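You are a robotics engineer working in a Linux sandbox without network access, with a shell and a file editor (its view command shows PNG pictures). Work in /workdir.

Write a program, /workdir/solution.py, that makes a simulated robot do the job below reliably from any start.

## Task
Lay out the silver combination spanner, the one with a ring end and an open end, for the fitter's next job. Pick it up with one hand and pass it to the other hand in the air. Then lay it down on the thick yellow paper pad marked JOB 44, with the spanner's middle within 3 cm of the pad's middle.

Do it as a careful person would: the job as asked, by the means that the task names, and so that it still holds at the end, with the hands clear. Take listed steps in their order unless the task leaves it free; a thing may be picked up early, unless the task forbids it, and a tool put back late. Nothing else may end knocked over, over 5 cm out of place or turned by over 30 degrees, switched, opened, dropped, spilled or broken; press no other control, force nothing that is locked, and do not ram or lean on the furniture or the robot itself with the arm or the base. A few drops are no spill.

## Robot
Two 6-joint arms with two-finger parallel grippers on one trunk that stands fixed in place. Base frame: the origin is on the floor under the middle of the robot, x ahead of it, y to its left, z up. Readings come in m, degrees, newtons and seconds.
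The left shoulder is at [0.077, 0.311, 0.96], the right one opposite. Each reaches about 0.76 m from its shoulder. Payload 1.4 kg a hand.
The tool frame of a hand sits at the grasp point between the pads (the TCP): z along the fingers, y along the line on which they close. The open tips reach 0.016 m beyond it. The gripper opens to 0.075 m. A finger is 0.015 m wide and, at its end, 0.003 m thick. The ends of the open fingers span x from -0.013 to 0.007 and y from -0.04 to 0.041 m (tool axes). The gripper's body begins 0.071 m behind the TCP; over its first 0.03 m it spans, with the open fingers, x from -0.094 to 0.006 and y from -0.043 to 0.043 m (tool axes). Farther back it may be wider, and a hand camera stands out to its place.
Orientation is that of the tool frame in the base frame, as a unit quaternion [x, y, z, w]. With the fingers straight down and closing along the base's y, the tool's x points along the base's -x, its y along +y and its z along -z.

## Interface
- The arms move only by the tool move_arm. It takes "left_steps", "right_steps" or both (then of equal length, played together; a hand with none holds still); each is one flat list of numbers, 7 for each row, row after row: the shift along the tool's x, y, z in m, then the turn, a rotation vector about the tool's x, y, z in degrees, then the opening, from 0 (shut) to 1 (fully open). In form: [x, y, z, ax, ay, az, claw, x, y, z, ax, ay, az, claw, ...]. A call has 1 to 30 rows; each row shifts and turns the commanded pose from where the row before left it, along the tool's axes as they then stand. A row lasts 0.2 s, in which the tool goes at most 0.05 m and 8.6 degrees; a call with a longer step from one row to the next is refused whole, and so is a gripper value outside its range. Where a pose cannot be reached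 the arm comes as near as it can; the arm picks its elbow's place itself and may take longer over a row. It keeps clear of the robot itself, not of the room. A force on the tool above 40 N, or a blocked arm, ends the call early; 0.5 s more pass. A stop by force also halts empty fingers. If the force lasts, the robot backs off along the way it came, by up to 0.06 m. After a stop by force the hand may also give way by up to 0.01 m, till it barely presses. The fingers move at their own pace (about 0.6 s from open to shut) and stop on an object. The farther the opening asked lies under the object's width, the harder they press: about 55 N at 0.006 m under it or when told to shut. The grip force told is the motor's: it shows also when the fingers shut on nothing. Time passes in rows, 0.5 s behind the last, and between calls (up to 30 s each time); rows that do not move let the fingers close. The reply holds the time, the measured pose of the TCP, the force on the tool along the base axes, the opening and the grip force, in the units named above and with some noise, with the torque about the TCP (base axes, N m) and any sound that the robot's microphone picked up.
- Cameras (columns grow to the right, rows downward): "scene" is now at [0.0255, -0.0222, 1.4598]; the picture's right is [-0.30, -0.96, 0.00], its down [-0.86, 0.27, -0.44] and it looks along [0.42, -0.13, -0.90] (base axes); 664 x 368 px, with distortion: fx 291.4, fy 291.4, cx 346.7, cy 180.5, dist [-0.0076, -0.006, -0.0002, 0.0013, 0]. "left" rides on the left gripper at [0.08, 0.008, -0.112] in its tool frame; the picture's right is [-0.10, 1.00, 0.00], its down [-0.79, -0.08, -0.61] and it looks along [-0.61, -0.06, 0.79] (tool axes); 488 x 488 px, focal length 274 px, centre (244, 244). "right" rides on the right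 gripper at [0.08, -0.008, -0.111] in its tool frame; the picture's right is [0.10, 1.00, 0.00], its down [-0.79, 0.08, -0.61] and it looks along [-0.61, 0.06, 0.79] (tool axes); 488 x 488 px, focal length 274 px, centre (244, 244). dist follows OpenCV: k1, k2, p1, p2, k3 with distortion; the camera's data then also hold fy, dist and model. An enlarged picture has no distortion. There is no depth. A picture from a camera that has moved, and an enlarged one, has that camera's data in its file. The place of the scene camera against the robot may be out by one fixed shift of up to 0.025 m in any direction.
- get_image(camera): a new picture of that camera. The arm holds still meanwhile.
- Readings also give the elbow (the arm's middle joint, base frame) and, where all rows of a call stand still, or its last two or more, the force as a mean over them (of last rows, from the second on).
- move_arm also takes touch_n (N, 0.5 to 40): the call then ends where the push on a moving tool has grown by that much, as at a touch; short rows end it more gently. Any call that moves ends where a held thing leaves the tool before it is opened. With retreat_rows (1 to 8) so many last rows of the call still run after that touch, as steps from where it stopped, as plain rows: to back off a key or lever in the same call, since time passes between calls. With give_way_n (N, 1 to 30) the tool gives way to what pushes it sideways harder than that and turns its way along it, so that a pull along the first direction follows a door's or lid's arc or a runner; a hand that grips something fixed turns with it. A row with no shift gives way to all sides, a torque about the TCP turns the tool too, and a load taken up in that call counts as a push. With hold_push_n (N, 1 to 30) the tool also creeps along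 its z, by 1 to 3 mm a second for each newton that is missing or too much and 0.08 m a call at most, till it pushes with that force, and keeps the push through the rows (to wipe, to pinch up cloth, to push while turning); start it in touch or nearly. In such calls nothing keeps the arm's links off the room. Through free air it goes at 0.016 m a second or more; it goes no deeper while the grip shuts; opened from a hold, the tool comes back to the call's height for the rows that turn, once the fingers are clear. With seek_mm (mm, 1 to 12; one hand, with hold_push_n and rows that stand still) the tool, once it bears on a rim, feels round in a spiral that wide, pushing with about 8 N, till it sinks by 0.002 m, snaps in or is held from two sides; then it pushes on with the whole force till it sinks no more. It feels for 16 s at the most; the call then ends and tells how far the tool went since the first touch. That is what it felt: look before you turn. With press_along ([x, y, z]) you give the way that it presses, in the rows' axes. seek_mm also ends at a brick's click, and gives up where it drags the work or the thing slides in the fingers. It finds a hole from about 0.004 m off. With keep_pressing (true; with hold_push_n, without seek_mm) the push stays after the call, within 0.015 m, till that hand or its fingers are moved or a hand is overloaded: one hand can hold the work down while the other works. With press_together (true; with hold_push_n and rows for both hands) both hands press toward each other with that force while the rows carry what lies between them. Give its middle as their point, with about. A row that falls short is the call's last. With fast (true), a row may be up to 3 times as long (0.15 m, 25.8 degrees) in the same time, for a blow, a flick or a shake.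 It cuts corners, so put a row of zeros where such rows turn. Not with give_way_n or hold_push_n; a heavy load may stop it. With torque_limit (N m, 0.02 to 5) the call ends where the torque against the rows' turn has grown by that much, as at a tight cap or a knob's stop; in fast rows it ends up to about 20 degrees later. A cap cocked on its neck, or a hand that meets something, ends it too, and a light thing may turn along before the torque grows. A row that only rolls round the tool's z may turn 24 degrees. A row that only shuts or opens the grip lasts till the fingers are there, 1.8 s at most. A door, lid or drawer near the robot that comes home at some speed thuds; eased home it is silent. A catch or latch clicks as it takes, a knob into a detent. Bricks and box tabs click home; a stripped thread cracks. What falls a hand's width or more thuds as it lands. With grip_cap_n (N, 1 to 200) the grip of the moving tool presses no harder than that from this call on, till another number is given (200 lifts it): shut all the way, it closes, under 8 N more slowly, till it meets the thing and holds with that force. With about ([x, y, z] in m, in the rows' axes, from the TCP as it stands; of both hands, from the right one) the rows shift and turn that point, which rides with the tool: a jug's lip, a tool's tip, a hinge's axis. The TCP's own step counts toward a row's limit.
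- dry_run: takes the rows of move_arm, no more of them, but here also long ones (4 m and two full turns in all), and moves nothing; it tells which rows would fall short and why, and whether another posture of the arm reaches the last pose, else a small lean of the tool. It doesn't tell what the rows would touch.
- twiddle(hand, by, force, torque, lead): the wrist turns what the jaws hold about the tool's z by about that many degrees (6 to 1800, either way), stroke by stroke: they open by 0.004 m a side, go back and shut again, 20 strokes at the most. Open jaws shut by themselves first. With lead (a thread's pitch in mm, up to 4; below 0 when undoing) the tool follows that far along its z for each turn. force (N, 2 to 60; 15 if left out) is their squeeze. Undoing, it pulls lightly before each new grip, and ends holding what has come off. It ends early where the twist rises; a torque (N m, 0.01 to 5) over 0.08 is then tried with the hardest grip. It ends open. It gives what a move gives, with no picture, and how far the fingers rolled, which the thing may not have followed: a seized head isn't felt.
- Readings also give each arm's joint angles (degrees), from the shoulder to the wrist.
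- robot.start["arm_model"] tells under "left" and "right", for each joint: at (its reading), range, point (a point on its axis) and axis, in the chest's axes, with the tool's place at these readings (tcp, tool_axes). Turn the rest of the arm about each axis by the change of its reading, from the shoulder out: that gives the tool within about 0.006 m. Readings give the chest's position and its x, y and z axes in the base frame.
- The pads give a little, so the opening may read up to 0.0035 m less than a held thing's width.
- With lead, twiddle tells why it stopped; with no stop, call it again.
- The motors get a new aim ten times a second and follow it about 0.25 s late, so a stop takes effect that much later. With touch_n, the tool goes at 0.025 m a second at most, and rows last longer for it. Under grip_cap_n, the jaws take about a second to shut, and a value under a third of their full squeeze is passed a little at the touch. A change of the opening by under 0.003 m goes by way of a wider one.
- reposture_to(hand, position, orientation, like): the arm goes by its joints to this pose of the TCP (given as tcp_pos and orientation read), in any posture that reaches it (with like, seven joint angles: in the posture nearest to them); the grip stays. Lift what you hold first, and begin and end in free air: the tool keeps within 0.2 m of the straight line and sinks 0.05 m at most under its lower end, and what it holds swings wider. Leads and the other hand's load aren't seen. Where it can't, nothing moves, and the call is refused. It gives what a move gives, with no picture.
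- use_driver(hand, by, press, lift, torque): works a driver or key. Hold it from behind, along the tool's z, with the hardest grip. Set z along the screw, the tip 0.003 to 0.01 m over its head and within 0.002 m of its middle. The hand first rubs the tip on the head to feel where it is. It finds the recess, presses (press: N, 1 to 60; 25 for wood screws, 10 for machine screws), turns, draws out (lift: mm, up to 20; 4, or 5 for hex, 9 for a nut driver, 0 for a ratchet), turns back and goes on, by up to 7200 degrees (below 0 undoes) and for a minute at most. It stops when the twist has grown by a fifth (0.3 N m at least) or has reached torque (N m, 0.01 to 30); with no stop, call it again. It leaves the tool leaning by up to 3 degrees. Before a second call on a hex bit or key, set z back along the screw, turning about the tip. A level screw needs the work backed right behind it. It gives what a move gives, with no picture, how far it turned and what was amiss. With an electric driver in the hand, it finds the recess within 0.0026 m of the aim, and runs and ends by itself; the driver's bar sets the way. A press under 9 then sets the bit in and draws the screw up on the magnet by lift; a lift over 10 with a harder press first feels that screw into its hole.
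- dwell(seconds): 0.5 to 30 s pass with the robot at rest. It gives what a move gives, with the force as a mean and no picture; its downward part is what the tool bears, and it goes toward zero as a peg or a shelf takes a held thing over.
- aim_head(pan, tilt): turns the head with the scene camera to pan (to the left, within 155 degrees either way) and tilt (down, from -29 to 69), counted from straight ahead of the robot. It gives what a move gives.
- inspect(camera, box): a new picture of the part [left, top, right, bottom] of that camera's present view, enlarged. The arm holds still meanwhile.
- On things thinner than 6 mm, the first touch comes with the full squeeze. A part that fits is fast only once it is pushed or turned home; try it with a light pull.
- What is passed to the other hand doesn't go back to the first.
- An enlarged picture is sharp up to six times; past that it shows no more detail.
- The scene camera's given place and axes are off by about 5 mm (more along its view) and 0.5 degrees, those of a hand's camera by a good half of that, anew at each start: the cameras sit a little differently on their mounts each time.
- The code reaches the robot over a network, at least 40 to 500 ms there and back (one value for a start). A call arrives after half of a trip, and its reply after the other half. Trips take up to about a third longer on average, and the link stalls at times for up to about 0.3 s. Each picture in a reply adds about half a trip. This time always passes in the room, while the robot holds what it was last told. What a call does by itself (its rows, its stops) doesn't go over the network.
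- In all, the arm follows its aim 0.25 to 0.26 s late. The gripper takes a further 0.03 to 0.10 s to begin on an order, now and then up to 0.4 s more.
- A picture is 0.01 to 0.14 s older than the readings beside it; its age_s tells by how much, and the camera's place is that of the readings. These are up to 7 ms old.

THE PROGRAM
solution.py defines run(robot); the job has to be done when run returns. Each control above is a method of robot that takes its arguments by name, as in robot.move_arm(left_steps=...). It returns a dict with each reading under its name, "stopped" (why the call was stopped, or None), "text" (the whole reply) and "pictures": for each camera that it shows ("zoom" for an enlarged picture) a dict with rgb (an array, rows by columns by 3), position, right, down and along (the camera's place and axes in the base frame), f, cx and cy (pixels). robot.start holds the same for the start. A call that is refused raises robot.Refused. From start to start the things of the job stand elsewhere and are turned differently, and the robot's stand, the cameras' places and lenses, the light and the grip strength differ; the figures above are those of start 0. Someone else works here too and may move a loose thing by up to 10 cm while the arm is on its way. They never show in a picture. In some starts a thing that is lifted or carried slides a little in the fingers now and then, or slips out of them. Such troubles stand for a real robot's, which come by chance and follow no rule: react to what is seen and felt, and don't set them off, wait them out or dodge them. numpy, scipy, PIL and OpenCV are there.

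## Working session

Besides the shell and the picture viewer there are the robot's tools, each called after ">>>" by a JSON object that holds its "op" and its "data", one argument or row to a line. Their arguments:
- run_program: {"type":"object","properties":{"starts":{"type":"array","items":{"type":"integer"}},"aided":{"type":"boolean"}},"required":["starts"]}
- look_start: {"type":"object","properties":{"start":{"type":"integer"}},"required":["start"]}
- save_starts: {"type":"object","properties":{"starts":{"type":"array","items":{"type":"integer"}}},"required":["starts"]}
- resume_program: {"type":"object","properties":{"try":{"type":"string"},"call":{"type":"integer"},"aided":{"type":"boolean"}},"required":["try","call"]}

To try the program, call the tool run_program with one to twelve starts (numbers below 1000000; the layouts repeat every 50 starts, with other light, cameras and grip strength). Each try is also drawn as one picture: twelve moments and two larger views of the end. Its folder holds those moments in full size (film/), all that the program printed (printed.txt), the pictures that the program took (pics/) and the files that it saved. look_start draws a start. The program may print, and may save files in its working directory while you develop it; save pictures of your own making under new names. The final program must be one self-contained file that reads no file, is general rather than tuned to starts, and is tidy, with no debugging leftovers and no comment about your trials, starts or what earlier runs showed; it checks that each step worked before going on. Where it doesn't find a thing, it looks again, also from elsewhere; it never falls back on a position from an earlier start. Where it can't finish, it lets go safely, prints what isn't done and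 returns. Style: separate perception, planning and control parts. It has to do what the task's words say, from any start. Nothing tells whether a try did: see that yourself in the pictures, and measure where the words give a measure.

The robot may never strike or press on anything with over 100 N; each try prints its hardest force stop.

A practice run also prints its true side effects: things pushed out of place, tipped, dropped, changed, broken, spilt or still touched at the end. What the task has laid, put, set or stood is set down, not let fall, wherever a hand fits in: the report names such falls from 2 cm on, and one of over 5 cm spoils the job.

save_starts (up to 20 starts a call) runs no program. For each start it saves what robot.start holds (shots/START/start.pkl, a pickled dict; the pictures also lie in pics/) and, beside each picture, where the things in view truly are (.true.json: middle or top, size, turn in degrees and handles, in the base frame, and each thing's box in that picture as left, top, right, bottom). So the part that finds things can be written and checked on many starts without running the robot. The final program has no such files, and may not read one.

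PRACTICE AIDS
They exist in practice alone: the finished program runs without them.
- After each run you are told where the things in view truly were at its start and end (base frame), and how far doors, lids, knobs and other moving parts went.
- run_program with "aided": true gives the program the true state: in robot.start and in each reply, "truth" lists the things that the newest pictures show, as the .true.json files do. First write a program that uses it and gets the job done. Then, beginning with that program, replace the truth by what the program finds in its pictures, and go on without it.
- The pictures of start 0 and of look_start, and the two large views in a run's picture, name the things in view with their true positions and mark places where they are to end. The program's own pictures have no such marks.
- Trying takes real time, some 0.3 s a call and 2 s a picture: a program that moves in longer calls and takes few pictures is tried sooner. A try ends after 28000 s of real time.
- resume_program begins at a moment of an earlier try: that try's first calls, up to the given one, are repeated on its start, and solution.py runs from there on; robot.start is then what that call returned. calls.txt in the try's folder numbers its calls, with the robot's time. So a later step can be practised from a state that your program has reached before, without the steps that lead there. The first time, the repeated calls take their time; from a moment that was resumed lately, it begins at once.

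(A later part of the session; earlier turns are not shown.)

```bash
cd /workdir; cp dev/final_v025.py solution.py; cat dev/src/d_control.py
```

```text
# ======================================================================================================
# Control
# ======================================================================================================

FULL_OPENING = 0.075
WORK_AREA = (np.array([0.58, -0.04, BENCH_TOP + 0.02]), (0.25, 0.40))       # its middle, and half its extent
AIMED_WITHIN, ACCEPTED_WITHIN = 0.021, 0.027                                # spanner's middle from the pad's
SURE_REACH = 0.6                                                            # beyond it the fingers must lean far
NO_POINTS = np.empty((0, 3))


class Setback(Exception):
    """A step did not work out; the job goes on from how things now stand."""


def required(plan, what):
    if plan is None:
        raise Setback(what)
    return plan


class Link:
    """The robot, with its newest readings and the poses that its arms were last told to take."""

    def __init__(self, robot):
        self.robot, self.readings = robot, robot.start
        self.commands = {}
        self.take_up_poses()

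    def pose(self, side):
        return Pose(self.readings[side + "_tcp_pos"],
                    Rotation.from_quat(self.readings[side + "_orientation"]).as_matrix())

    def take_up_poses(self):
        self.commands = {side: self.pose(side) for side in PARKED}

    def call(self, name, **arguments):
        try:
            reply = getattr(self.robot, name)(**arguments)
        except self.robot.Refused as refusal:
            raise Setback(f"{name} was refused: {refusal}") from refusal
        if "left_tcp_pos" in reply:
            self.readings = reply
        return reply

    def play(self, side, poses, openings):
        """Take one hand through the poses with these finger openings."""
        for first in range(0, len(poses), 30):
            way = [self.commands[side], *poses[first:first + 30]]
            rows = [np.r_[a.step_to(b), min(opening / FULL_OPENING, 1)]
                    for a, b, opening in zip(way, way[1:], openings[first:])]
            reply = self.call("move_arm", **{side + "_steps": np.ravel(rows).tolist()})
            self.commands[side] = way[-1]
            if reply["stopped"] or "out of reach" in reply["text"]:
                self.take_up_poses()
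                raise Setback(f"the {side} arm's move ended early: {reply['stopped'] or 'out of reach'}")


class Arm:
    """One arm. While it holds the spanner, `held` is the spanner's pose in its tool frame."""

    def __init__(self, link, side):
        self.link, self.side = link, side
        self.facing = 1 if side == "left" else -1       # its camera toward the other arm, over a crosswise spanner
        self.model = ArmModel(link.readings, side)
        self.opening = FULL_OPENING
        self.grasp = self.held = None

    @property
    def pose(self):
        return self.link.pose(self.side)

    @property
    def command(self):
        return self.link.commands[self.side]

    @property
    def width(self):
        return self.link.readings[self.side + "_grip_width"]

    @property
    def push(self):
        return self.link.readings[self.side + "_wrist_force"][2]

    @property
    def angles(self):
        return np.array(self.link.readings[self.side + "_joint angles"])[ArmModel.JOINTS]

    @property
    def spanner(self):
        return self.pose @ self.held

    def holds(self):
        return self.held is not None and self.width > 0.003

    def follow(self, poses, opening):
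        self.opening = self.opening if opening is None else opening
        self.link.play(self.side, [*poses, poses[-1]], [self.opening] * (len(poses) + 1))

    def line_to(self, pose, stride=0.015, opening=None):
        self.follow(straight_path(self.command, pose, stride), opening)

    def swing_to(self, pose, stride=0.03, opening=None):
        angles = self.model.inverse(self.command)
        path = joint_path(self.model, self.command, self.angles if angles is None else angles, pose, stride)
        self.follow(required(path, f"the {self.side} arm can't reach that far"), opening)

    def lead_to(self, pose, stride=0.008):
        """Go on to a pose nearby, commanding as far beyond it as the soft joints now trail behind."""
        lead = self.pose.step_to(self.command)
        lead *= np.repeat([min(limit / (np.linalg.norm(part) + 1e-9), 1)
                           for limit, part in ((0.016, lead[:3]), (2.5, lead[3:]))], 3)
        led = pose.stepped(lead)
        self.line_to(led if np.isfinite(self.model.strain(led)) else pose, stride)

    def settle_at(self, pose):
        """Come down to a pose in free air, and correct until the readings show the tool there."""
        way = self.command.p - pose.p
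        self.line_to(pose.shifted(unit(way) * min(0.016, np.linalg.norm(way))), 0.01)
        for _ in range(4):
            self.lead_to(pose)
            if np.linalg.norm(self.pose.p - pose.p) < 0.0025:
                break

    def touch_down(self, pose):
        """Line up over a pose that lies just under a surface, then sink until the surface holds the tool back."""
        self.swing_to(pose.shifted((TOUCH_FROM + 0.008) * UP), 0.012)
        self.lead_to(pose.shifted(TOUCH_FROM * UP))
        self.line_to(self.command.shifted((pose.p[2] - self.pose.p[2]) * UP), 0.008)
        while self.command.p[2] > max(self.pose.p[2] - 0.019, pose.p[2] - 0.02) and self.push < 5:
            self.line_to(self.command.shifted(-0.006 * UP))

    def hover_over(self, pose, height):
        self.swing_to(required(plan_rise(self.model, pose, height), f"the {self.side} arm can't hover there"), 0.015)

    def rise_to(self, level):
        """Go up until the readings show the tool near this height."""
        for shortfall in (level - self.command.p[2], 0.012):
            if self.pose.p[2] < level - 0.012:
                higher = plan_rise(self.model, self.command, max(shortfall, 0.012))
                self.line_to(required(higher, f"the {self.side} arm can't rise"), 0.012)

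    def shut_on(self, width):
        """Close the fingers, slowly until they have met a thing of this width."""
        openings = [*np.arange(self.opening - 0.005, max(width - 0.006, 0.004), -0.005), 0.0, 0.0]
        self.opening = 0.0
        self.link.play(self.side, [self.command] * len(openings), openings)

    def take_hold(self, grasp, spanner):
        self.grasp, self.held = grasp, grasp.settled(self.pose.inverse() @ upright(spanner))

    def open_by(self, gap):
        self.grasp = self.held = None
        self.follow([self.command], self.width + gap)

    def park(self):
        """Let go, rise from the bench and move out of the scene camera's way."""
        if level_distance(self.command.p, PARKED[self.side].p) < 0.03:
            return
        if self.opening == 0:
            self.open_by(0.015)
        self.rise_to(CARRY_HEIGHT + 0.025)
        self.swing_to(PARKED[self.side], opening=FULL_OPENING)

    def look(self):
        """The view from the hand's camera; it also shows whether the held spanner has slid in the fingers."""
        picture = self.link.call("get_image", camera=self.side)["pictures"][self.side]
        screens = gripper_screens(self.pose, self.width)
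        if self.holds():
            tracked = track_spanner(View(picture, screens), self.spanner)
            self.held = self.pose.inverse() @ tracked if tracked else self.held
            screens.append(spanner_screen(self.spanner))
        return View(picture, screens)

    def views_round(self, place):
        """Views from well above a place and from round about it, each with the point that it looks at."""
        for offset in ((0, 0), (0.07, 0), (-0.04, -0.12), (-0.04, 0.12), (0.06, -0.12), (0.06, 0.12)):
            spot = Pose([*(place[:2] + offset), BENCH_TOP + 0.015], turn(UP, -90 - 10 * self.facing))
            lookout = plan_look(self.model, spot, Grasp(0.0, self.facing, 26), SEARCH_ABOVE)
            if lookout:
                self.swing_to(lookout, 0.02)
                yield self.look(), spot.p


class Head:
    """The scene camera. Its place is known only roughly, so it guides the hands and compares places."""

    def __init__(self, link):
        self.link, self.pan, self.camera = link, None, None

    def look(self, centre, radius, pan=0):
        """An enlarged view that reaches `radius` to each side of a point."""
        if pan != self.pan:
            self.link.call("aim_head", pan=pan, tilt=52)
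            self.pan, self.camera = pan, View(self.link.call("get_image", camera="scene")["pictures"]["scene"])
        size = np.array(self.camera.clear.shape[::-1])
        half = size / size[0] * self.camera.focal[0] * radius / ((centre - self.camera.eye) @ self.camera.axes[2])
        middle = np.clip(self.camera.project(centre), half, size - half)
        box = np.r_[middle - half, middle + half].astype(int).tolist()
        return View(self.link.call("inspect", camera="scene", box=box)["pictures"]["zoom"])

    def survey(self):
        """Search the work area, from more than one way if need be: the spanner's pose, the pad's and the cork."""
        spanner = pad = None
        for pan in (0, 20, -20):
            view = self.look(WORK_AREA[0], 0.46, pan)
            pad = pad or whole_pad(view, *WORK_AREA)
            spanner = spanner or search_spanner(view, *WORK_AREA, lambda point: self.look(point, 0.2, self.pan))
            if spanner and pad:
                break
        return spanner, pad, find_cork(view, *WORK_AREA)


class Job:
    """Pick with the left hand, pass to the right, lay down, check. Each round starts from what the hands hold."""

    ROUNDS, PATIENCE = 40, 6                # rounds in all, and how often the same setback may come

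    def __init__(self, robot):
        link = Link(robot)
        self.left, self.right, self.head = Arm(link, "left"), Arm(link, "right"), Head(link)
        self.pad, self.cork, self.pass_depths = None, NO_POINTS, None
        self.last_place = WORK_AREA[0]
        self.failed_grasps, self.offers_left = [], 0
        self.passed = self.laid = False

    def work(self):
        setbacks = collections.Counter()
        for _ in range(self.ROUNDS):
            try:
                if self.right.holds():
                    self.release_giver()
                    self.lay_on_pad()
                elif self.left.holds() and self.offers_left:
                    self.pass_over()
                elif self.left.holds():
                    self.put_back()
                elif self.check_or_pick():
                    return True
            except (Setback, ValueError, cv2.error) as setback:
                print(f"Setback: {setback}.")
                setbacks[str(setback)] += 1
                if setbacks[str(setback)] == self.PATIENCE:
                    break
        return False

    def check_or_pick(self):
        """With both hands clear, see how things lie. True if the job is done; else pick the spanner up."""
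        arm = self.right if self.passed else self.left
        if arm.held:
            self.note_slip(arm)
        self.right.park()
        self.left.park()
        view, spanner = self.survey(arm)
        if spanner is None:
            self.tip_over(arm)
            return False
        if self.laid:
            off = level_distance(view.slide(spanner.p, self.pad.p[2] + 0.003), self.pad.p)
            print(f"The spanner's middle lies {off * 100:.1f} cm from the pad's.")
            if off < ACCEPTED_WITHIN:
                arm.park()
                return True
        if self.pass_depths is None:
            self.pass_depths = np.linspace(min(spanner.p[0], 0.55), min(spanner.p[0] - 0.07, 0.52), 4)
        self.pick(arm, self.levelled(spanner))
        return False

    def note_slip(self, arm):
        """The spanner has left the fingers. It counts as laid, if it then lies right, where it was all but down,
        or where it fell a short way so far out that a new grasp would more likely push it off than lift it."""
        self.last_place = arm.spanner.p
        fall = self.last_place[2] - PAD_TOP
        far_out = level_distance(self.last_place, arm.model.base) > SURE_REACH
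        self.laid = self.passed and fall < (0.05 if far_out else 0.02)
        print(f"The spanner left the {arm.side} fingers about {fall * 100:.0f} cm above the pad's level.")

    def levelled(self, spanner):
        """The spanner lying level, its height judged against the pad so that the camera's own error drops out."""
        height = np.clip(spanner.p[2] - self.pad.p[2] + PAD_TOP, BENCH_TOP + 0.004, BLOCK_TOP + 0.002)
        return steadied(Pose([*spanner.p[:2], height], spanner.R), 90)

    def survey(self, arm):
        """Find the pad, the cork and the spanner, by the head or else by a hand. Gives the spanner with its view."""
        spanner, self.pad, cork = self.head.survey()
        if self.pad is None:
            self.pad = self.search_pad(WORK_AREA[0] - 0.1 * Y)
            self.right.park()
        if spanner:
            if len(cork):
                height = self.levelled(spanner).p[2]
                self.cork = cork + (spanner.p - self.head.camera.slide(spanner.p, height)) * [1, 1, 0]
            return self.head.camera, spanner
        for view, spot in arm.views_round(self.last_place):
            spanner = search_spanner(view, spot, (0.2, 0.22), lambda point: view)
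            if spanner:
                self.pad = whole_pad(view, spot, (0.2, 0.22)) or self.pad
                return view, spanner
        return None, None

    def search_pad(self, place):
        for view, spot in self.right.views_round(place):
            pad = whole_pad(view, spot, (0.25, 0.25))
            if pad:
                return pad
        raise Setback("the pad is not to be seen")

    def tip_over(self, arm):
        """The spanner lies flat nowhere. If it stands on its edge, grip it, lean it over and let it go."""
        arm.park()
        standing = required(find_standing_spanner(self.head.look(self.last_place, 0.2), self.last_place),
                            "the spanner is not to be seen")
        astride, leaning = required(plan_tipping(arm.model, self.levelled(standing).shifted(-0.008 * UP)),
                                    f"the {arm.side} hand can't reach the spanner")
        arm.hover_over(astride, LOOK_ABOVE)
        arm.touch_down(astride)
        arm.shut_on(0.004)
        arm.line_to(leaning.shifted((arm.pose.p - astride.p) * UP))
        arm.open_by(0.04)

    def pick(self, arm, spanner):
        spanner, grasp = self.line_up(arm, spanner)
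        self.laid = False
        self.failed_grasps.append(grasp)
        aim, arm.opening = grasp.tool(spanner), grasp.opening
        (arm.touch_down if grasp.resting else arm.settle_at)(aim)
        if arm.pose.p[2] > aim.p[2] + 0.02 + abs(aim.R[2, 1]) * grasp.opening / 2:
            raise Setback(f"the {arm.side} fingers stopped short of the spanner")
        arm.shut_on(grasp.width)
        if abs(arm.width - grasp.width) > 0.0055:
            raise Setback(f"the {arm.side} fingers did not shut on the spanner")
        arm.take_hold(grasp, spanner)
        self.offers_left = 2 if grasp.leaves_room else 0
        arm.rise_to(arm.pose.p[2] + max(CARRY_HEIGHT - spanner.p[2], 0.04))
        if not arm.holds():
            raise Setback("the spanner slipped out as it was lifted")
        self.failed_grasps.pop()

    def line_up(self, arm, spanner):
        """Look from above and again from close by. Gives the spanner's pose and the grasp that the hand is set for."""
        def choose(facing_now=0):
            plan = plan_pick(arm.model, spanner, self.cork, self.pad, arm is self.left, self.failed_grasps, facing_now)
            return required(plan, f"the {arm.side} hand can't reach the spanner")

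        grasp = choose()
        for _ in range(4):
            lookout = required(plan_look(arm.model, spanner, grasp, LOOK_ABOVE), "no place to look from")
            arm.swing_to(lookout, opening=FULL_OPENING)
            view = arm.look()
            sighting = required(find_spanner(view, spanner, shift=0.05, swing=16, rise=0.025),
                                "the spanner is no longer where it was")
            correction = (sighting.pose.p - spanner.p) * [1, 1, 0]
            cork = find_cork(view, sighting.pose.p, (0.16, 0.16))
            self.cork = cork if len(cork) > 0.75 * len(self.cork) else self.cork + correction
            self.pad = whole_pad(view, sighting.pose.p, (0.16, 0.16)) or self.pad.shifted(correction)
            spanner, facing = steadied(sighting.pose, 7), grasp.facing
            self.last_place, grasp = spanner.p, choose(facing)
            if sighting.whole and grasp.facing == facing:
                arm.swing_to(grasp.tool(spanner, READY_ABOVE), 0.015, grasp.opening)
                spanner = required(track_spanner(arm.look(), spanner), "the spanner is not under the hand")
                within_reach = np.isfinite(arm.model.strain(grasp.tool(spanner, TOUCH_FROM)))
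                return spanner, grasp if within_reach else choose(facing)
        raise Setback("the hand's camera doesn't show the whole spanner")

    def put_back(self):
        """The left hand's hold is no good for a pass: lay the spanner on its block, where the ring stands free."""
        arm = self.left
        self.right.park()
        arm.look()
        target = np.median(self.cork, axis=0) + 0.012 * Y if len(self.cork) else self.last_place - 0.004 * UP
        tool = required(plan_lay(arm.model, arm.held, target - 0.004 * UP, NO_POINTS, (-90, -95, -100), arm.angles[5]),
                        "the block is out of reach")
        arm.hover_over(tool, HOVER_ABOVE)
        arm.touch_down(tool)
        self.let_go(arm)
        self.failed_grasps = []

    def offer(self):
        giver = self.left
        things = np.vstack([self.cork, pad_points(self.pad)])
        pose = plan_offer(giver.model, self.right.model, giver.held, self.pass_depths, things)
        giver.swing_to(required(pose, "no place to pass the spanner"), 0.015)

    def pass_over(self):
        giver, taker = self.left, self.right
        self.offers_left -= 1
        taker.park()
        self.offer()
        peering = 52 - giver.grasp.pitch                # a pitch at which the camera sees past the giver's camera
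        for attempt in range(5):
            spanner = giver.spanner
            lookout = required(plan_look(taker.model, spanner, Grasp(0.0, -1, peering), TAKE_LOOK_ABOVE),
                               "no place to look from")
            if attempt == 0:
                taker.swing_to(lookout.shifted(0.07 * taker.model.toward_shoulder(lookout.p) + 0.015 * UP))
            taker.line_to(lookout, opening=FULL_OPENING)
            sighting = required(find_spanner(taker.look(), spanner, shift=0.025, swing=16, rise=0.03),
                                "the right hand's camera doesn't show the spanner")
            if not all(sighting.bears_out(end, shown=0.6, support=0.45) for end in ("ring", "head")):
                giver.held = giver.pose.inverse() @ spanner.shifted((sighting.pose.p - spanner.p) * [1, 1, 0])
                peering = min(peering + 3, 36)
                continue
            seen = steadied(sighting.pose, 5)
            giver.held = giver.pose.inverse() @ upright(seen)
            grasp = required(plan_take(seen, giver.pose), "the left hand leaves no room for the right")
            if attempt < 2 and (abs(tilt_of(seen)) > 9 or taker.model.strain(grasp.tool(seen)) > 1.5):
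                taker.rise_to(taker.pose.p[2] + 0.025)
                self.offer()
            elif self.take(grasp, seen):
                return
        raise Setback("the right hand got no hold on the spanner")

    def take(self, grasp, spanner):
        """Grip the offered spanner. The width that the fingers meet tells if they went too deep or not deep enough."""
        taker = self.right
        taker.line_to(grasp.tool(spanner, 0.035), opening=grasp.opening + 0.006)
        for _ in range(3):
            taker.settle_at(grasp.tool(spanner))
            taker.shut_on(grasp.width)
            excess = taker.width - grasp.width
            if -0.0035 < excess < 0.005:
                taker.take_hold(grasp, spanner)
                return True
            taker.follow([taker.command], grasp.opening + 0.006)
            taker.line_to(grasp.tool(spanner, 0.025))
            if not self.left.holds():
                raise Setback("the spanner slipped out of the left hand")
            spanner = spanner.shifted(UP * (0.005 if excess > 0 else -0.005))
        return False

    def release_giver(self):
        giver = self.left
        if giver.opening == 0 and not self.passed:
            away = 0.01 * giver.model.toward_shoulder(giver.pose.p) - 0.04 * unit(giver.pose.R[:, 0] * [1, 1, 0])
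            giver.open_by(0.02)
            self.passed, self.failed_grasps = self.right.holds(), []
            giver.line_to(giver.command.shifted(away + 0.025 * UP))
        giver.park()
        if not self.right.holds():
            raise Setback("the spanner slipped out of the right hand")

    def lay_on_pad(self):
        """Hover over the pad and look until it is where the hand is set for; touch down, look once more, let go."""
        arm = self.right
        tool = self.laying_pose()
        for _ in range(6):
            arm.hover_over(tool, HOVER_ABOVE)
            if not self.follow_pad(arm.look()):
                self.pad = whole_pad(self.head.look(WORK_AREA[0], 0.46), *WORK_AREA) or self.search_pad(self.pad.p)
                tool = self.laying_pose()
                continue
            set_for, tool = tool, self.laying_pose()
            if tool.is_near(set_for, 0.04, 25):
                arm.touch_down(tool)
                if self.follow_pad(arm.look()) and level_distance(self.pad.p, landing(arm.spanner)) < AIMED_WITHIN:
                    self.let_go(arm)
                    self.laid = True
                    return
                arm.rise_to(tool.p[2] + HOVER_ABOVE)
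        raise Setback("the spanner could not be brought over the pad")

    def follow_pad(self, view):
        """Update the pad's pose from a hand's view. False if it has gone from a place that the view shows."""
        sighting = find_pad(view, self.pad.p, (0.2, 0.2))
        if sighting and (sighting.whole or level_distance(sighting.pose.p, self.pad.p) > 0.035):
            self.pad = sighting.pose
        return bool(sighting) or view.shows(pad_points(self.pad)).mean() < 0.45

    def laying_pose(self):
        arm = self.right
        target = np.r_[self.pad.p[:2], np.clip(self.pad.p[2], PAD_TOP - 0.012, PAD_TOP + 0.012) - 0.004]
        return required(plan_lay(arm.model, arm.held, target, self.cork, np.arange(0, 360, 5), arm.angles[5]),
                        "the pad is out of reach")

    def let_go(self, arm):
        if not arm.holds():
            raise Setback("the spanner slipped out before it was down")
        self.last_place = arm.spanner.p
        arm.open_by(0.012)

    def wind_up(self):
        """Set down what a hand still holds, clear both hands and tell what is left undone."""
        for arm in (self.right, self.left):
            try:
                if arm.holds() and not (arm is self.right and self.left.holds()):
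                    arm.touch_down(arm.pose.shifted((BENCH_TOP - arm.spanner.p[2]) * UP))
                arm.park()
            except (Setback, ValueError) as setback:
                print(f"Setback: {setback}.")
        print("Not done: the spanner " + ("is not known to lie on the middle of the pad." if self.passed else
                                          "has not been passed to the other hand, nor laid on the pad."))


def run(robot):
    job = Job(robot)
    if job.work():
        print("Done: the spanner was passed from the left hand to the right and lies on the pad.")
    else:
        job.wind_up()
```

```bash
cd /workdir; cat dev/src/a_geometry.py dev/src/c_planning.py; cat dev/src/x_far.py dev/src/z_dev.py; cat dev/t25.py dev/t26.py dev/sh3.py
```

```text
"""Lay the combination spanner out on the yellow job pad, passing it from the left hand to the right.

The file has four parts: geometry, perception, planning and control. Lengths are in metres, angles in
degrees and places in the robot's base frame unless something else is said.
"""
import collections
import functools
import itertools

import cv2
import numpy as np
from scipy.spatial.transform import Rotation

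# ======================================================================================================
# Geometry
# ======================================================================================================

X, Y, UP = np.eye(3)
FINGERS_DOWN = np.diag([-1.0, 1.0, -1.0])


def unit(vector):
    return np.asarray(vector, float) / np.linalg.norm(vector, axis=-1, keepdims=True)


def turn(axis, angle):
    """The rotation matrix for an angle about a unit axis."""
    return cv2.Rodrigues(axis * np.radians(angle))[0]


def heading(angle):
    return turn(UP, angle) @ X


def bearing(vector):
    return np.degrees(np.arctan2(vector[1], vector[0]))


def level_distance(first, second):
    return np.linalg.norm((first - second)[..., :2], axis=-1)


class Pose:
    """A frame: its origin p, and the matrix R whose columns are its axes."""

    def __init__(self, p, R):
        self.p = np.array(p, float)
        self.R = np.array(R, float)

    def __matmul__(self, other):
        return Pose(self.at(other.p), self.R @ other.R)

    def inverse(self):
        return Pose(-self.p @ self.R, self.R.T)

    def at(self, local):
        return self.p + np.asarray(local) @ self.R.T

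    def shifted(self, shift):
        return Pose(self.p + shift, self.R)

    def stepped(self, step):
        """The pose after a step (shift, rotation vector) along its own axes."""
        return self @ Pose(step[:3], Rotation.from_rotvec(step[3:], degrees=True).as_matrix())

    def step_to(self, other):
        relative = self.inverse() @ other
        return np.r_[relative.p, Rotation.from_matrix(relative.R).as_rotvec(degrees=True)]

    def is_near(self, other, distance, angle):
        step = self.step_to(other)
        return np.linalg.norm(step[:3]) < distance and np.linalg.norm(step[3:]) < angle


# ======================================================================================================
# Planning
# ======================================================================================================

FINGER_CORNER = np.array([-0.003, 0.0, 0.016])      # the fingers' lowest point when the hand leans, in tool axes
BODY_CORNERS = np.array([[-0.094, -0.043, -0.071], [-0.094, 0.043, -0.071]])
HAND_CAMERA = np.array([0.08, 0.0, -0.112])
PARKED = {"left": Pose([0.27, 0.47, 0.98], FINGERS_DOWN), "right": Pose([0.27, -0.45, 0.98], FINGERS_DOWN)}
CARRY_HEIGHT = BLOCK_TOP + 0.05
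SEARCH_ABOVE, LOOK_ABOVE, TAKE_LOOK_ABOVE = 0.14, 0.085, 0.055
READY_ABOVE, HOVER_ABOVE, TOUCH_FROM = 0.032, 0.045, 0.023


class ArmModel:
    """An arm's kinematics: a turn about the vertical, three joints in an upright plane, wrist yaw and roll."""

    JOINTS = [0, 1, 3, 4, 5, 6]                     # the readings' third joint is rigid
    SQUARE = np.array([0.0, 0.0, 90.0, 90.0, 90.0, 0.0])

    def __init__(self, start, side):
        model = start["arm_model"][side]
        chest = Pose(start["chest position"], np.transpose(start["chest axes"]))
        self.at, self.range = np.array(model["at"])[self.JOINTS], np.array(model["range"])[self.JOINTS]
        self.points = chest.at(model["point"])[self.JOINTS]
        self.axes = unit(np.array(model["axis"])[self.JOINTS] @ chest.R.T)
        self.tool = chest @ Pose(model["tcp"], Rotation.from_matrix(np.transpose(model["tool_axes"])).as_matrix())
        points, axes, tool = self.chain(self.SQUARE)
        wrist = np.r_[points[5, :2], points[4, 2]]
        self.signs = np.sign([axes[0, 2], axes[4, 0], axes[5, 2]])
        self.base, self.wrist = points[0], tool.inverse().at(wrist)
        self.shoulder, self.upper, self.fore, self.link = (
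            complex(link[0], link[2]) for link in np.diff(np.vstack([points[:4], wrist]), axis=0))

    def chain(self, angles):
        """Each joint's point and axis, and the tool's pose."""
        moved, points, axes = Pose(np.zeros(3), np.eye(3)), [], []
        for point, axis, change in zip(self.points, self.axes, angles - self.at):
            points.append(moved.at(point))
            axes.append(moved.R @ axis)
            rotation = turn(axis, change)
            moved = moved @ Pose(point - rotation @ point, rotation)
        return np.array(points), np.array(axes), moved @ self.tool

    def forward(self, angles):
        return self.chain(angles)[2]

    def inverse(self, tool):
        """The joint angles for a tool pose, limits aside, or None where the arm is too short."""
        wrist = tool.at(self.wrist) - self.base
        azimuth = np.arctan2(wrist[1], wrist[0])
        cos, sin = np.cos(azimuth), np.sin(azimuth)
        hand = np.array([[cos, sin, 0], [-sin, cos, 0], [0, 0, 1]]) @ tool.R @ FINGERS_DOWN
        pitch, roll = np.arctan2(hand[0, 2], hand[2, 2]), np.arctan2(hand[1, 0], hand[1, 1])
        yaw = -np.arcsin(np.clip(hand[1, 2], -1, 1))
        span = complex(np.hypot(*wrist[:2]), wrist[2]) - self.shoulder - self.link * np.exp(-1j * pitch)
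        upper, fore = abs(self.upper), abs(self.fore)
        bend = (abs(span) ** 2 - upper ** 2 - fore ** 2) / (2 * upper * fore)
        if abs(bend) > 1:
            return None
        bend = np.arccos(bend)
        lift = np.angle(self.upper) - np.angle(span / (upper + fore * np.exp(-1j * bend)))
        elbow = bend + np.angle(self.fore / self.upper)
        return self.SQUARE + np.degrees([self.signs[0] * azimuth, lift, elbow, pitch - lift - elbow,
                                         self.signs[1] * yaw, self.signs[2] * roll])

    def strain(self, *tools):
        """How awkward the worst of these poses is: 0 if easy, infinite at a joint's limit or a straight elbow."""
        worst = 0.0
        for tool in tools:
            angles = self.inverse(tool)
            if angles is None:
                return np.inf
            margin = np.minimum(angles - self.range[:, 0], self.range[:, 1] - angles).min()
            if margin < 2 or angles[2] < 22:
                return np.inf
            worst = max(worst, (max(8 - margin, 0) / 4) ** 2 + (max(40 - angles[2], 0) / 10) ** 2)
        return worst

    def toward_shoulder(self, point):
        return unit((self.base - point) * [1, 1, 0])


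class Grasp:
    """A way to hold the spanner across its width, from above.

    place: where along the spanner; facing: 1 if the hand's camera is on the side of the open end, else -1;
    pitch: how far the fingers lean that way; roll: their lean about the spanner; skew: their turn about the
    vertical; depth: how far their tips aim under the spanner's middle plane; floor: how far under the spanner
    a surface stops them, if one does.
    """

    def __init__(self, place, facing, pitch, roll=0.0, skew=0.0, depth=0.012, floor=None):
        self.place, self.facing, self.pitch, self.roll, self.skew = place, facing, pitch, roll, skew
        self.depth, self.floor, self.resting = depth, floor, floor is not None
        self.on_end = place in (RING_AT, HEAD_AT)
        self.leaves_room = place == RING_AT and facing > 0 and pitch >= 20      # for the other hand to take over

    def width(self):
        return {RING_AT: 0.0195, HEAD_AT: 0.0285}.get(self.place, 2 * np.interp(self.place, *SHANK.T) + 0.001)

    @property
    def opening(self):
        return self.width + 0.022

    def lean(self):
        return turn(UP, self.skew) @ turn(X, self.roll) @ np.diag([self.facing, self.facing, 1.0])

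    def attitude(self):
        return self.lean @ np.diag([1.0, -1.0, -1.0]) @ turn(Y, self.pitch)

    def tool(self, spanner, above=0.0):
        """The tool's pose for this grasp, or so far above it."""
        tips = self.place * X + self.lean @ [0.004 * self.on_end, 0, above - self.depth]
        return upright(spanner) @ Pose(tips - self.attitude @ FINGER_CORNER, self.attitude)

    def clears_end(self):
        """Whether the fingers' sloping backs stay off the spanner's end behind them."""
        room = self.facing * self.place + (0.069 if self.facing > 0 else 0.061)
        sunk = max(self.floor, 0) + 0.004 if self.resting else self.depth + 0.003
        rise = sunk + (0.0045 if self.facing > 0 else 0.0027)
        return self.on_end or room > rise * np.tan(np.radians(43 + self.pitch))

    def bite(self):
        """How much of the spanner's side the higher fingertip covers while the lower one rests on the surface."""
        top = {RING_AT: 0.009, HEAD_AT: 0.0054}.get(self.place, 0.0045)
        return self.floor + top - self.width * np.sin(np.radians(np.hypot(1.15 * self.roll, 4)))

    def settled(self, held):
        """The spanner's pose in the tool frame, once the fingers have centred it and turned it square to them."""
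        along = held.R[:, 0] if self.on_end else unit(held.R[:, 0] * [1, 0, 1])
        face = unit(np.cross(along, Y))
        face *= np.sign(face @ held.R[:, 2])
        return Pose(held.at(self.place * X) * [1, 0, 1] - self.place * along,
                    np.column_stack([along, np.cross(face, along), face]))


def upright(spanner):
    """The spanner's frame with z upward, whichever face lies on top."""
    return spanner if spanner.R[2, 2] > 0 else Pose(spanner.p, spanner.R * [1, -1, -1])


def tilt_of(spanner):
    return np.degrees(np.arcsin(spanner.R[2, 0]))


def steadied(spanner, least_tilt):
    """The pose without roll, and without a tilt that is small enough to be the camera's own."""
    along = spanner.R[:, 0] if abs(tilt_of(spanner)) > least_tilt else unit(spanner.R[:, 0] * [1, 1, 0])
    across = unit(np.cross(UP, along)) * np.sign(spanner.R[2, 2])
    return Pose(spanner.p, np.column_stack([along, across, np.cross(along, across)]))


def crowding(tool, opening, points):
    """A cost that grows as the gripper's outside comes close to the points, or reaches past them."""
    x, y, z = tool.inverse().at(points).T
    back = FINGER_CORNER[2] - z
    gaps = np.max([-back, x - 0.007, 0.73 * (-0.003 - x - 0.93 * np.minimum(back, 0.1)),
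                   np.abs(y) - opening / 2 - 0.003 - 0.25 * back], axis=0)
    return (max(0.012 - gaps.min(initial=np.inf), 0) / 0.004) ** 2


def lowness(tool, level):
    """A cost that grows as the gripper's body comes down toward this level."""
    return (max(level + 0.02 - tool.at(BODY_CORNERS)[:, 2].min(), 0) / 0.012) ** 2


def distance_from(spanner, points):
    """The least level distance between the spanner's axis and the points."""
    along, across = ((points - spanner.p)[:, :2] @ upright(spanner).R[:2, :2]).T
    return np.hypot(np.maximum(np.abs(along) - 0.08, 0), across).min(initial=np.inf)


def over_pad(pad, points, margin=0.0):
    return (np.abs(pad.inverse().at(points)[:, :2]) < PAD_HALF + margin).all(axis=1)


def floor_under(spanner, place, pad):
    """How far under this place of the spanner the fingertips stop: the pad may hold up the spanner, or them."""
    marks = np.linspace(-0.08, 0.08, 33)
    carried = marks[over_pad(pad, spanner.at(np.outer(marks, X)))]
    edge = min(carried, key=abs, default=None)
    lift = 0.0 if edge is None else (0.08 + place * np.sign(edge)) / (0.08 + abs(edge))
    tips = spanner.at(list(itertools.product(place + np.array([-0.006, 0.006]), (-0.018, 0, 0.018), [0])))
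    thickness = PAD_TOP - BENCH_TOP
    if over_pad(pad, tips, 0.004).any():
        return thickness * (lift - 1) - 0.001
    return lift * (thickness - {RING_AT: 0.0027, HEAD_AT: 0.0009}.get(place, 0.0))      # the ends hang lower


def cheapest(options, further_cost=lambda choice: 0.0):
    """The cheapest choice among (cost, choice) pairs, or None. Further costs are reckoned only where they matter."""
    least, best = np.inf, None
    for cost, choice in sorted(options, key=lambda option: option[0]):
        if cost >= least:
            break
        cost += further_cost(choice)
        if cost < least:
            least, best = cost, choice
    return best


def plan_pick(model, spanner, cork, pad, to_pass, failed, facing_now=0):
    """Choose a grasp on the lying spanner: by the ring if it is to be passed on, else near its middle."""
    def cork_distance(point):
        return level_distance(cork, point).min(initial=1.0)

    def options():
        for place in (RING_AT, HEAD_AT, *np.arange(-6, 6) * 0.01):
            point = spanner.at(place * X)
            raised = point[2] > BENCH_TOP + np.interp(cork_distance(spanner.p), (0, 0.06), (0.015, 0.03))
            on_cork = raised and cork_distance(point) < 0.012
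            floor = 0.0 if on_cork else None if raised else floor_under(spanner, place, pad)
            base = 1.5 * sum(abs(place - grasp.place) < 0.015 for grasp in failed) + 25 * abs(place)
            base += on_cork * (11 if abs(tilt_of(spanner)) > 7 else 3)
            for facing, pitch, roll, skew in itertools.product((1, -1), (26, 20, 14, 7, 0), np.arange(-15, 16) * 2.5,
                                                               (0, -8, 8, -16, 16)):
                grasp = Grasp(place, facing, pitch, roll, skew, floor=floor)
                if not grasp.clears_end():
                    continue
                cost = base + (26 - pitch) / (5 if to_pass else 15) + (roll / 15) ** 2 + abs(skew) / 5
                cost += (0.005 / max(grasp.bite(), 0.0006)) ** 2 if grasp.resting else 0.0
                cost += 6 * (to_pass and not grasp.leaves_room) + 4 * (facing == -facing_now)
                yield cost + 1.5 * (facing * place > 0.05), (grasp, on_cork)

    def further_cost(choice):
        grasp, on_cork = choice
        cost = model.strain(grasp.tool(spanner), grasp.tool(spanner, READY_ABOVE))
        if np.isinf(cost):
            return cost
        touching = grasp.tool(spanner, 0.008 if grasp.resting else 0.0)
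        beside = cork[:0] if on_cork else cork
        return cost + lowness(touching, BLOCK_TOP) + crowding(touching, grasp.opening, beside)

    best = cheapest(options(), further_cost)
    return best and best[0]


def plan_tipping(model, spanner):
    """Two tool poses for a spanner that stands on its edge: astride its middle, and from there leaning over."""
    ways = itertools.product((1, -1), (1, -1), range(0, 33, 4), (0, -12, 12, -24, 24))
    options = ((roll / 10 + abs(skew) / 8, [Grasp(0.0, facing, 10, side * lean, skew).tool(spanner)
                                            for lean in (roll, 32)]) for facing, side, roll, skew in ways)
    return cheapest(options, lambda tools: model.strain(*tools, tools[0].shifted(READY_ABOVE * UP)))


def plan_look(model, spanner, grasp, above):
    """A reachable pose, as like the grasp's as may be, from which the hand's camera sees the whole spanner."""
    def options():
        pitch = max(grasp.pitch, 14)
        for roll, skew in itertools.product(np.arange(-14, 15) * 2.5, (0, -8, 8)):
            over = Grasp(-grasp.facing * 0.0019 * (pitch - 16), grasp.facing, pitch, roll, grasp.skew + skew, depth=0)
            pose = over.tool(spanner, above)
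            for inward in (0, 0.02, 0.04, 0.06):
                yield (((roll - grasp.roll) / 10) ** 2 + abs(skew) / 8 + inward / 0.015,
                       pose.shifted(inward * model.toward_shoulder(pose.p)))

    return cheapest(options(), model.strain)


def plan_take(spanner, giver):
    """The taking hand's grasp: as near the middle as leaves room between the two hands' cameras."""
    def options():
        for place, pitch in itertools.product(np.arange(0, 7) * 0.005, (22, 26, 30)):
            grasp = Grasp(place, -1, pitch, depth=0.01)
            gap = (grasp.tool(spanner).at(HAND_CAMERA) - giver.at(HAND_CAMERA)) @ spanner.R[:, 0]
            if grasp.clears_end() and gap > 0.028:
                yield 30 * place + abs(pitch - 26) / 8 + (max(0.044 - gap, 0) / 0.005) ** 2, grasp

    return cheapest(options())


def plan_offer(giver_model, taker_model, held, depths, things):
    """The giving hand's pose for the pass: the spanner level over bare bench, at one of the `depths` ahead of the
    robot, with its open end toward the taker. `held` is its pose in the giver's tool frame."""
    def options():
        for x, y, yaw, roll in itertools.product(depths, np.arange(-7, 4) * 0.02, (-90, -100, -80), (0, -4, 4, -8, 8)):
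            spanner = Pose([x, y, CARRY_HEIGHT], turn(UP, yaw) @ turn(X, roll))
            nearness = max(0.05 - distance_from(spanner, things), 0) / 0.04
            yield nearness + (roll / 6) ** 2 + abs(yaw + 90) / 40 + abs(y) * 3, spanner

    def strain(spanner):
        takes = [take.tool(spanner.stepped([0, 0, 0, 0, 0, astray])) for astray in (-4, 4)]
        return (giver_model.strain(spanner @ held.inverse())
                + taker_model.strain(*takes, take.tool(spanner, TAKE_LOOK_ABOVE)))

    take = plan_take(Pose(np.zeros(3), np.eye(3)), held.inverse())
    best = take and cheapest(options(), strain)
    return best and best @ held.inverse()


def landing(spanner):
    """Where the spanner's middle comes to rest when it is let go: if rolled, it slides off the lower finger."""
    across = unit(np.cross(UP, spanner.R[:, 0]))
    return spanner.p - 0.022 * across * (upright(spanner).R[:, 2] @ across)


def plan_lay(model, held, target, obstacles, yaws, wrist_roll):
    """The tool's pose from which the spanner lands on `target` at one of the yaws, the fingertips at that height.

    Far out, the hand gains reach by rolling the spanner, tilting its free end down and stopping a little short.
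    The wrist is to roll little from where it now stands.
    """
    def tool_for(way):
        roll, tilt, short, yaw = way
        middle = target + short * model.toward_shoulder(target)
        spanner = Pose(middle, turn(UP, yaw) @ turn(X, roll) @ turn(Y, tilt * np.sign(held.R[0, 0])))
        tool = spanner.shifted(middle - landing(spanner)) @ held.inverse()
        return tool.shifted(UP * (target[2] - tool.at(FINGER_CORNER + np.outer([1, -1], 0.008 * Y))[:, 2].min()))

    def further_cost(way):
        tool = tool_for(way)
        cost = model.strain(tool, tool.shifted(TOUCH_FROM * UP))
        if np.isinf(cost):
            return cost
        cost += abs(model.inverse(tool)[5] - wrist_roll) / 50 + 4 * lowness(tool, target[2] + 0.004)
        return cost + crowding(tool, 0.03, obstacles) + max(0.022 - distance_from(tool @ held, obstacles), 0) * 500

    ways = itertools.product(np.arange(-12, 13) * 4, (0, 5, 10), (0, 0.006, 0.012, 0.018), yaws)
    best = cheapest((((way[0] / 12) ** 2 + (way[1] / 5) ** 2 + (way[2] / 0.007) ** 2, way) for way in ways),
                    further_cost)
    return best and tool_for(best)


def plan_rise(model, tool, height):
    """The pose so much higher, drawn in toward the shoulder as far as the arm's reach demands."""
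    return cheapest(((inward / 0.02, tool.shifted(height * UP + inward * model.toward_shoulder(tool.p)))
                     for inward in np.arange(0, 17) * 0.005), model.strain)


def straight_path(start, end, stride):
    """Poses along the straight line, at most `stride` and 6 degrees apart."""
    step = start.step_to(end)
    count = int(max(np.linalg.norm(step[:3]) / stride, np.linalg.norm(step[3:]) / 6)) + 1
    return [start.stepped(step * share) for share in np.arange(1, count + 1) / count]


def joint_path(model, start, first, end, stride):
    """Poses along an even turn of the joints from the angles `first`, never sagging under the straight line.

    Gives None if the end is out of reach.
    """
    last, poses = model.inverse(end), [start]
    if last is None:
        return None
    for share in np.linspace(0, 1, 11)[1:-1]:
        pose = model.forward(first + (last - first) * share)
        sag = start.p[2] + (end.p[2] - start.p[2]) * share - pose.p[2]
        poses.append(sag > 0.003 and plan_rise(model, pose, sag) or pose.shifted(max(sag, 0) * UP))
    poses.append(end)
    steps = np.array([a.step_to(b) for a, b in zip(poses, poses[1:])])
    rows = np.r_[0, np.cumsum(np.maximum(np.linalg.norm(steps[:, :3], axis=1) / stride,
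                                         np.linalg.norm(steps[:, 3:], axis=1) / 6) + 1e-6)]
    marks = np.interp(np.linspace(0, rows[-1], int(rows[-1]) + 2)[1:-1], rows, np.arange(len(poses)))
    return [poses[int(mark)].stepped(steps[int(mark)] * (mark % 1)) for mark in marks] + [end]



_D={'n':0,'off':0}
_OFFS=[0.035,0.045,0.03]
_lp=Job.lay_on_pad
def _l(s):
    if _D['n']%2==0 and _D['n']//2<len(_OFFS):
        arm=s.right; off=_OFFS[_D['n']//2]
        arm.hover_over(s.laying_pose(),HOVER_ABOVE); s.follow_pad(arm.look())
        tgt=np.r_[s.pad.p[:2]+[off,0],PAD_TOP-0.004]
        tool=plan_lay(arm.model,arm.held,tgt,s.cork,np.arange(-110,-80,5),arm.angles[5]) or plan_lay(arm.model,arm.held,tgt,s.cork,np.arange(0,360,5),arm.angles[5])
        print('FAR LAY',off); _D['n']+=1
        arm.hover_over(required(tool,'far'),HOVER_ABOVE); arm.touch_down(tool); s.let_go(arm); s.laid=False
        return
    _D['n']+=1; _lp(s)
    if _D['n']//2<len(_OFFS): s.laid=False
Job.lay_on_pad=_l
_sh=Arm.shut_on
def _s(s,w):
    s.link.call('get_image',camera=s.side); log('   true before shut',_T('spanner')); _sh(s,w); s.link.call('get_image',camera=s.side); log('   true after shut',_T('spanner'))
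Arm.shut_on=_s
Job.PATIENCE=3


# ---- development recorder
import pickle, builtins, traceback, time as _time
np.set_printoptions(precision=3,suppress=True,linewidth=200)
_out=open('out.txt','w')
def log(*a): builtins.print(*a,file=_out,flush=True)
def print(*a):
    builtins.print(*a); log('>>>',*a)
_S={'truth':{}, 'n':0,'t':0}
def _T(name):
    t=_S['truth'].get(name)
    return '' if not t else ' | true %s y%.0f t%s'%(np.array(t['centre']),t.get('yaw',0),t.get('tilt'))
def _P(p): return 'None' if p is None else '%s y%.1f t%.1f up%.2f'%(p.p,bearing(p.R[:,0]),tilt_of(p),p.R[2,2])
def _F(d): return ' '.join('%s%.2f'%(k[0],v) for k,v in d.items())
class Recorder:
    def __init__(s,robot):
        s._r=robot; s.start=robot.start; s.Refused=robot.Refused; s.calls=[('start',{},robot.start)]
    def __getattr__(s,name):
        def f(**k):
            r=getattr(s._r,name)(**k); s.calls.append((name,k,r)); n=len(s.calls)-1
            if r.get('truth'):
                tr=r['truth']; tr=tr['things'] if isinstance(tr,dict) else tr
                _S['truth']={t['name']:t for t in tr}
            if name=='move_arm':
                side='left' if 'left_steps' in k else 'right'
                log('#%d t%.1f %s rows%d'%(n,r['time'],side,len(k[side+'_steps'])//7),np.array(r[side+'_tcp_pos']),'w%.4f'%r[side+'_grip_width'],'F',np.round(r[side+'_wrist_force']),np.round(r[side+'_joint angles']),r['stopped'] or '',r.get('sound') or '')
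            else: log('#%d'%n,name,k)
            return r
        return f
def _wrap(name,fmt):
    fn=globals()[name]
    def w(*a,**k):
        t0=_time.process_time(); r=fn(*a,**k); log('   ',name,fmt(r,a),'(%.1fs)'%(_time.process_time()-t0)); return r
    globals()[name]=w
_sig=lambda r: 'None' if r is None else _P(r.pose)+' whole%d shown %s sup %s'%(r.whole,_F(r.shown),_F(r.support))
_G=lambda g,a: 'None' if g is None else 'place %.3f f%d p%d r%.1f sk%d rest%d'%(g.place,g.facing,g.pitch,g.roll,g.skew,g.resting)
_wrap('find_spanner',lambda r,a:_sig(r)+_T('spanner'))
_wrap('track_spanner',lambda r,a:_P(r)+_T('spanner'))
_wrap('find_pad',lambda r,a:_sig(r)+_T('job card pad'))
_wrap('find_cork',lambda r,a:'%d %s'%(len(r),np.median(r,axis=0) if len(r) else '')+_T('sanding block'))
_wrap('plan_pick',_G); _wrap('plan_take',_G)
_wrap('plan_offer',lambda r,a:'None' if r is None else _P(r@a[2]))
_wrap('plan_lay',lambda r,a:'None' if r is None else _P(r@a[1])+' tcp %s'%r.p)
_run=run
def run(robot):
    rec=Recorder(robot)
    try: _run(rec)
    except Exception: builtins.print(traceback.format_exc()[-1200:]); log(traceback.format_exc())
    finally: pickle.dump(rec.calls,open('calls.pkl','wb'))
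import sys,re,pickle,numpy as np
sys.path.insert(0,'dev')
from mont import mont
ims=[];labs=[]
for run in sys.argv[1:]:
    c=pickle.load(open('runs/%s/calls.pkl'%run,'rb')); n=0; on=False
    for l in open('runs/%s/out.txt'%run):
        l=re.sub(r' +',' ',l.strip()).replace('[ ','[').replace(' ]',']')
        m=re.match(r'#(\d+)',l)
        if m: n=int(m.group(1))
        if 'FAR LAY' in l: on=True
        if l.startswith('plan_pick'): plan=l[10:].rsplit('rest',1)[0]
        if l.startswith('track_spanner'): tr=l
        if on and 'before shut' in l and '0.072' in plan:
            w=c[n+1][2]['right_grip_width'] if n+1<len(c) else -1
            print(run[9:],n,plan[12:],'| est',tr[14:].split('t')[0],'true',tr.split('true')[1].split('(')[0],'->',l.split('true')[-1],'w%.1f'%(w*1000))
            ims.append(c[n][2]['pictures']['right']['rgb'][110:330,134:354]); labs.append('%s %d w%.1f'%(run[9:],n,w*1000))
mont(ims,'dev/v.png',cols=5,h=300,labels=labs)
import sys,re,pickle,numpy as np
src=''.join(open('dev/src/'+f).read() for f in ('a_geometry.py','b_perception.py','c_planning.py')); exec(src)
np.set_printoptions(precision=1,suppress=True)
def pose(r,s='right'): return Pose(r[s+'_tcp_pos'],Rotation.from_quat(r[s+'_orientation']).as_matrix())
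for run in sys.argv[1:]:
    c=pickle.load(open('runs/%s/calls.pkl'%run,'rb')); n=0; on=False
    for l in open('runs/%s/out.txt'%run):
        l=re.sub(r' +',' ',l.strip()).replace('[ ','[').replace(' ]',']')
        m=re.match(r'#(\d+)',l)
        if m: n=int(m.group(1))
        if 'FAR LAY' in l: on=True
        if l.startswith('plan_pick'): plan=l[10:].rsplit('rest',1)[0]
        if l.startswith('track_spanner') and 'None' not in l: tr=l; ntr=n
        if on and 'before shut' in l:
            w=c[n+1][2]['right_grip_width'] if n+1<len(c) else -1
            m=re.match(r'track_spanner \[(.*?)\] y(\S+) t(\S+) up(\S+)',tr)
            sp=Pose([float(x) for x in m.group(1).split()],turn(UP,float(m.group(2)))@turn(X,0 if float(m.group(4))>0 else 180))
            place=float(plan.split()[1]); place=HEAD_AT if place==0.072 else place
            k=n-1
            tool=pose(c[k][2]); v=View(c[n][2]['pictures']['right'],gripper_screens(tool,c[k][2]['right_grip_width']))
            seen=track_spanner(v,sp)
            way=[ (pose(c[j][2]).inverse()@sp).at(place*X)[1]*1000 for j in range(ntr+1,n) if c[j][0]=='move_arm']
            print(run[9:],n,plan[6:],'way y',np.array(way),'read',1000*(tool.inverse()@sp).at(place*X),'seen',seen and 1000*(tool.inverse()@seen).at(place*X),'w%.1f'%(w*1000))
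"""each grasp after the pass: the plan, the true spanner before and after shutting, the width"""
import sys,re
for run in sys.argv[1:]:
    print('==',run); plan=pad='';last='';on=False;mv=[]
    for l in open('/workdir/runs/%s/out.txt'%run):
        l=re.sub(r' +',' ',l.strip()).replace('[ ','[').replace(' ]',']')
        if 'FAR LAY' in l: on=True
        if l.startswith('plan_pick'): plan=l[10:].rsplit('(',1)[0]
        if l.startswith('find_pad') and 'true' in l: pad=l.split('true')[1].rsplit('t',1)[0]
        if re.match(r'#\d+ t',l): mv.append(l)
        if not on: continue
        if 'before shut' in l: last=l.split('true')[-1]
        if 'after shut' in l: print(' ',plan,'|',last,'->',l.split('true')[-1],'|',re.search(r'w[\d.]+',mv[-1]).group(0),'pad',pad,mv[-1].split()[0])
        if l.startswith('>>>'): print(l[:110])
```

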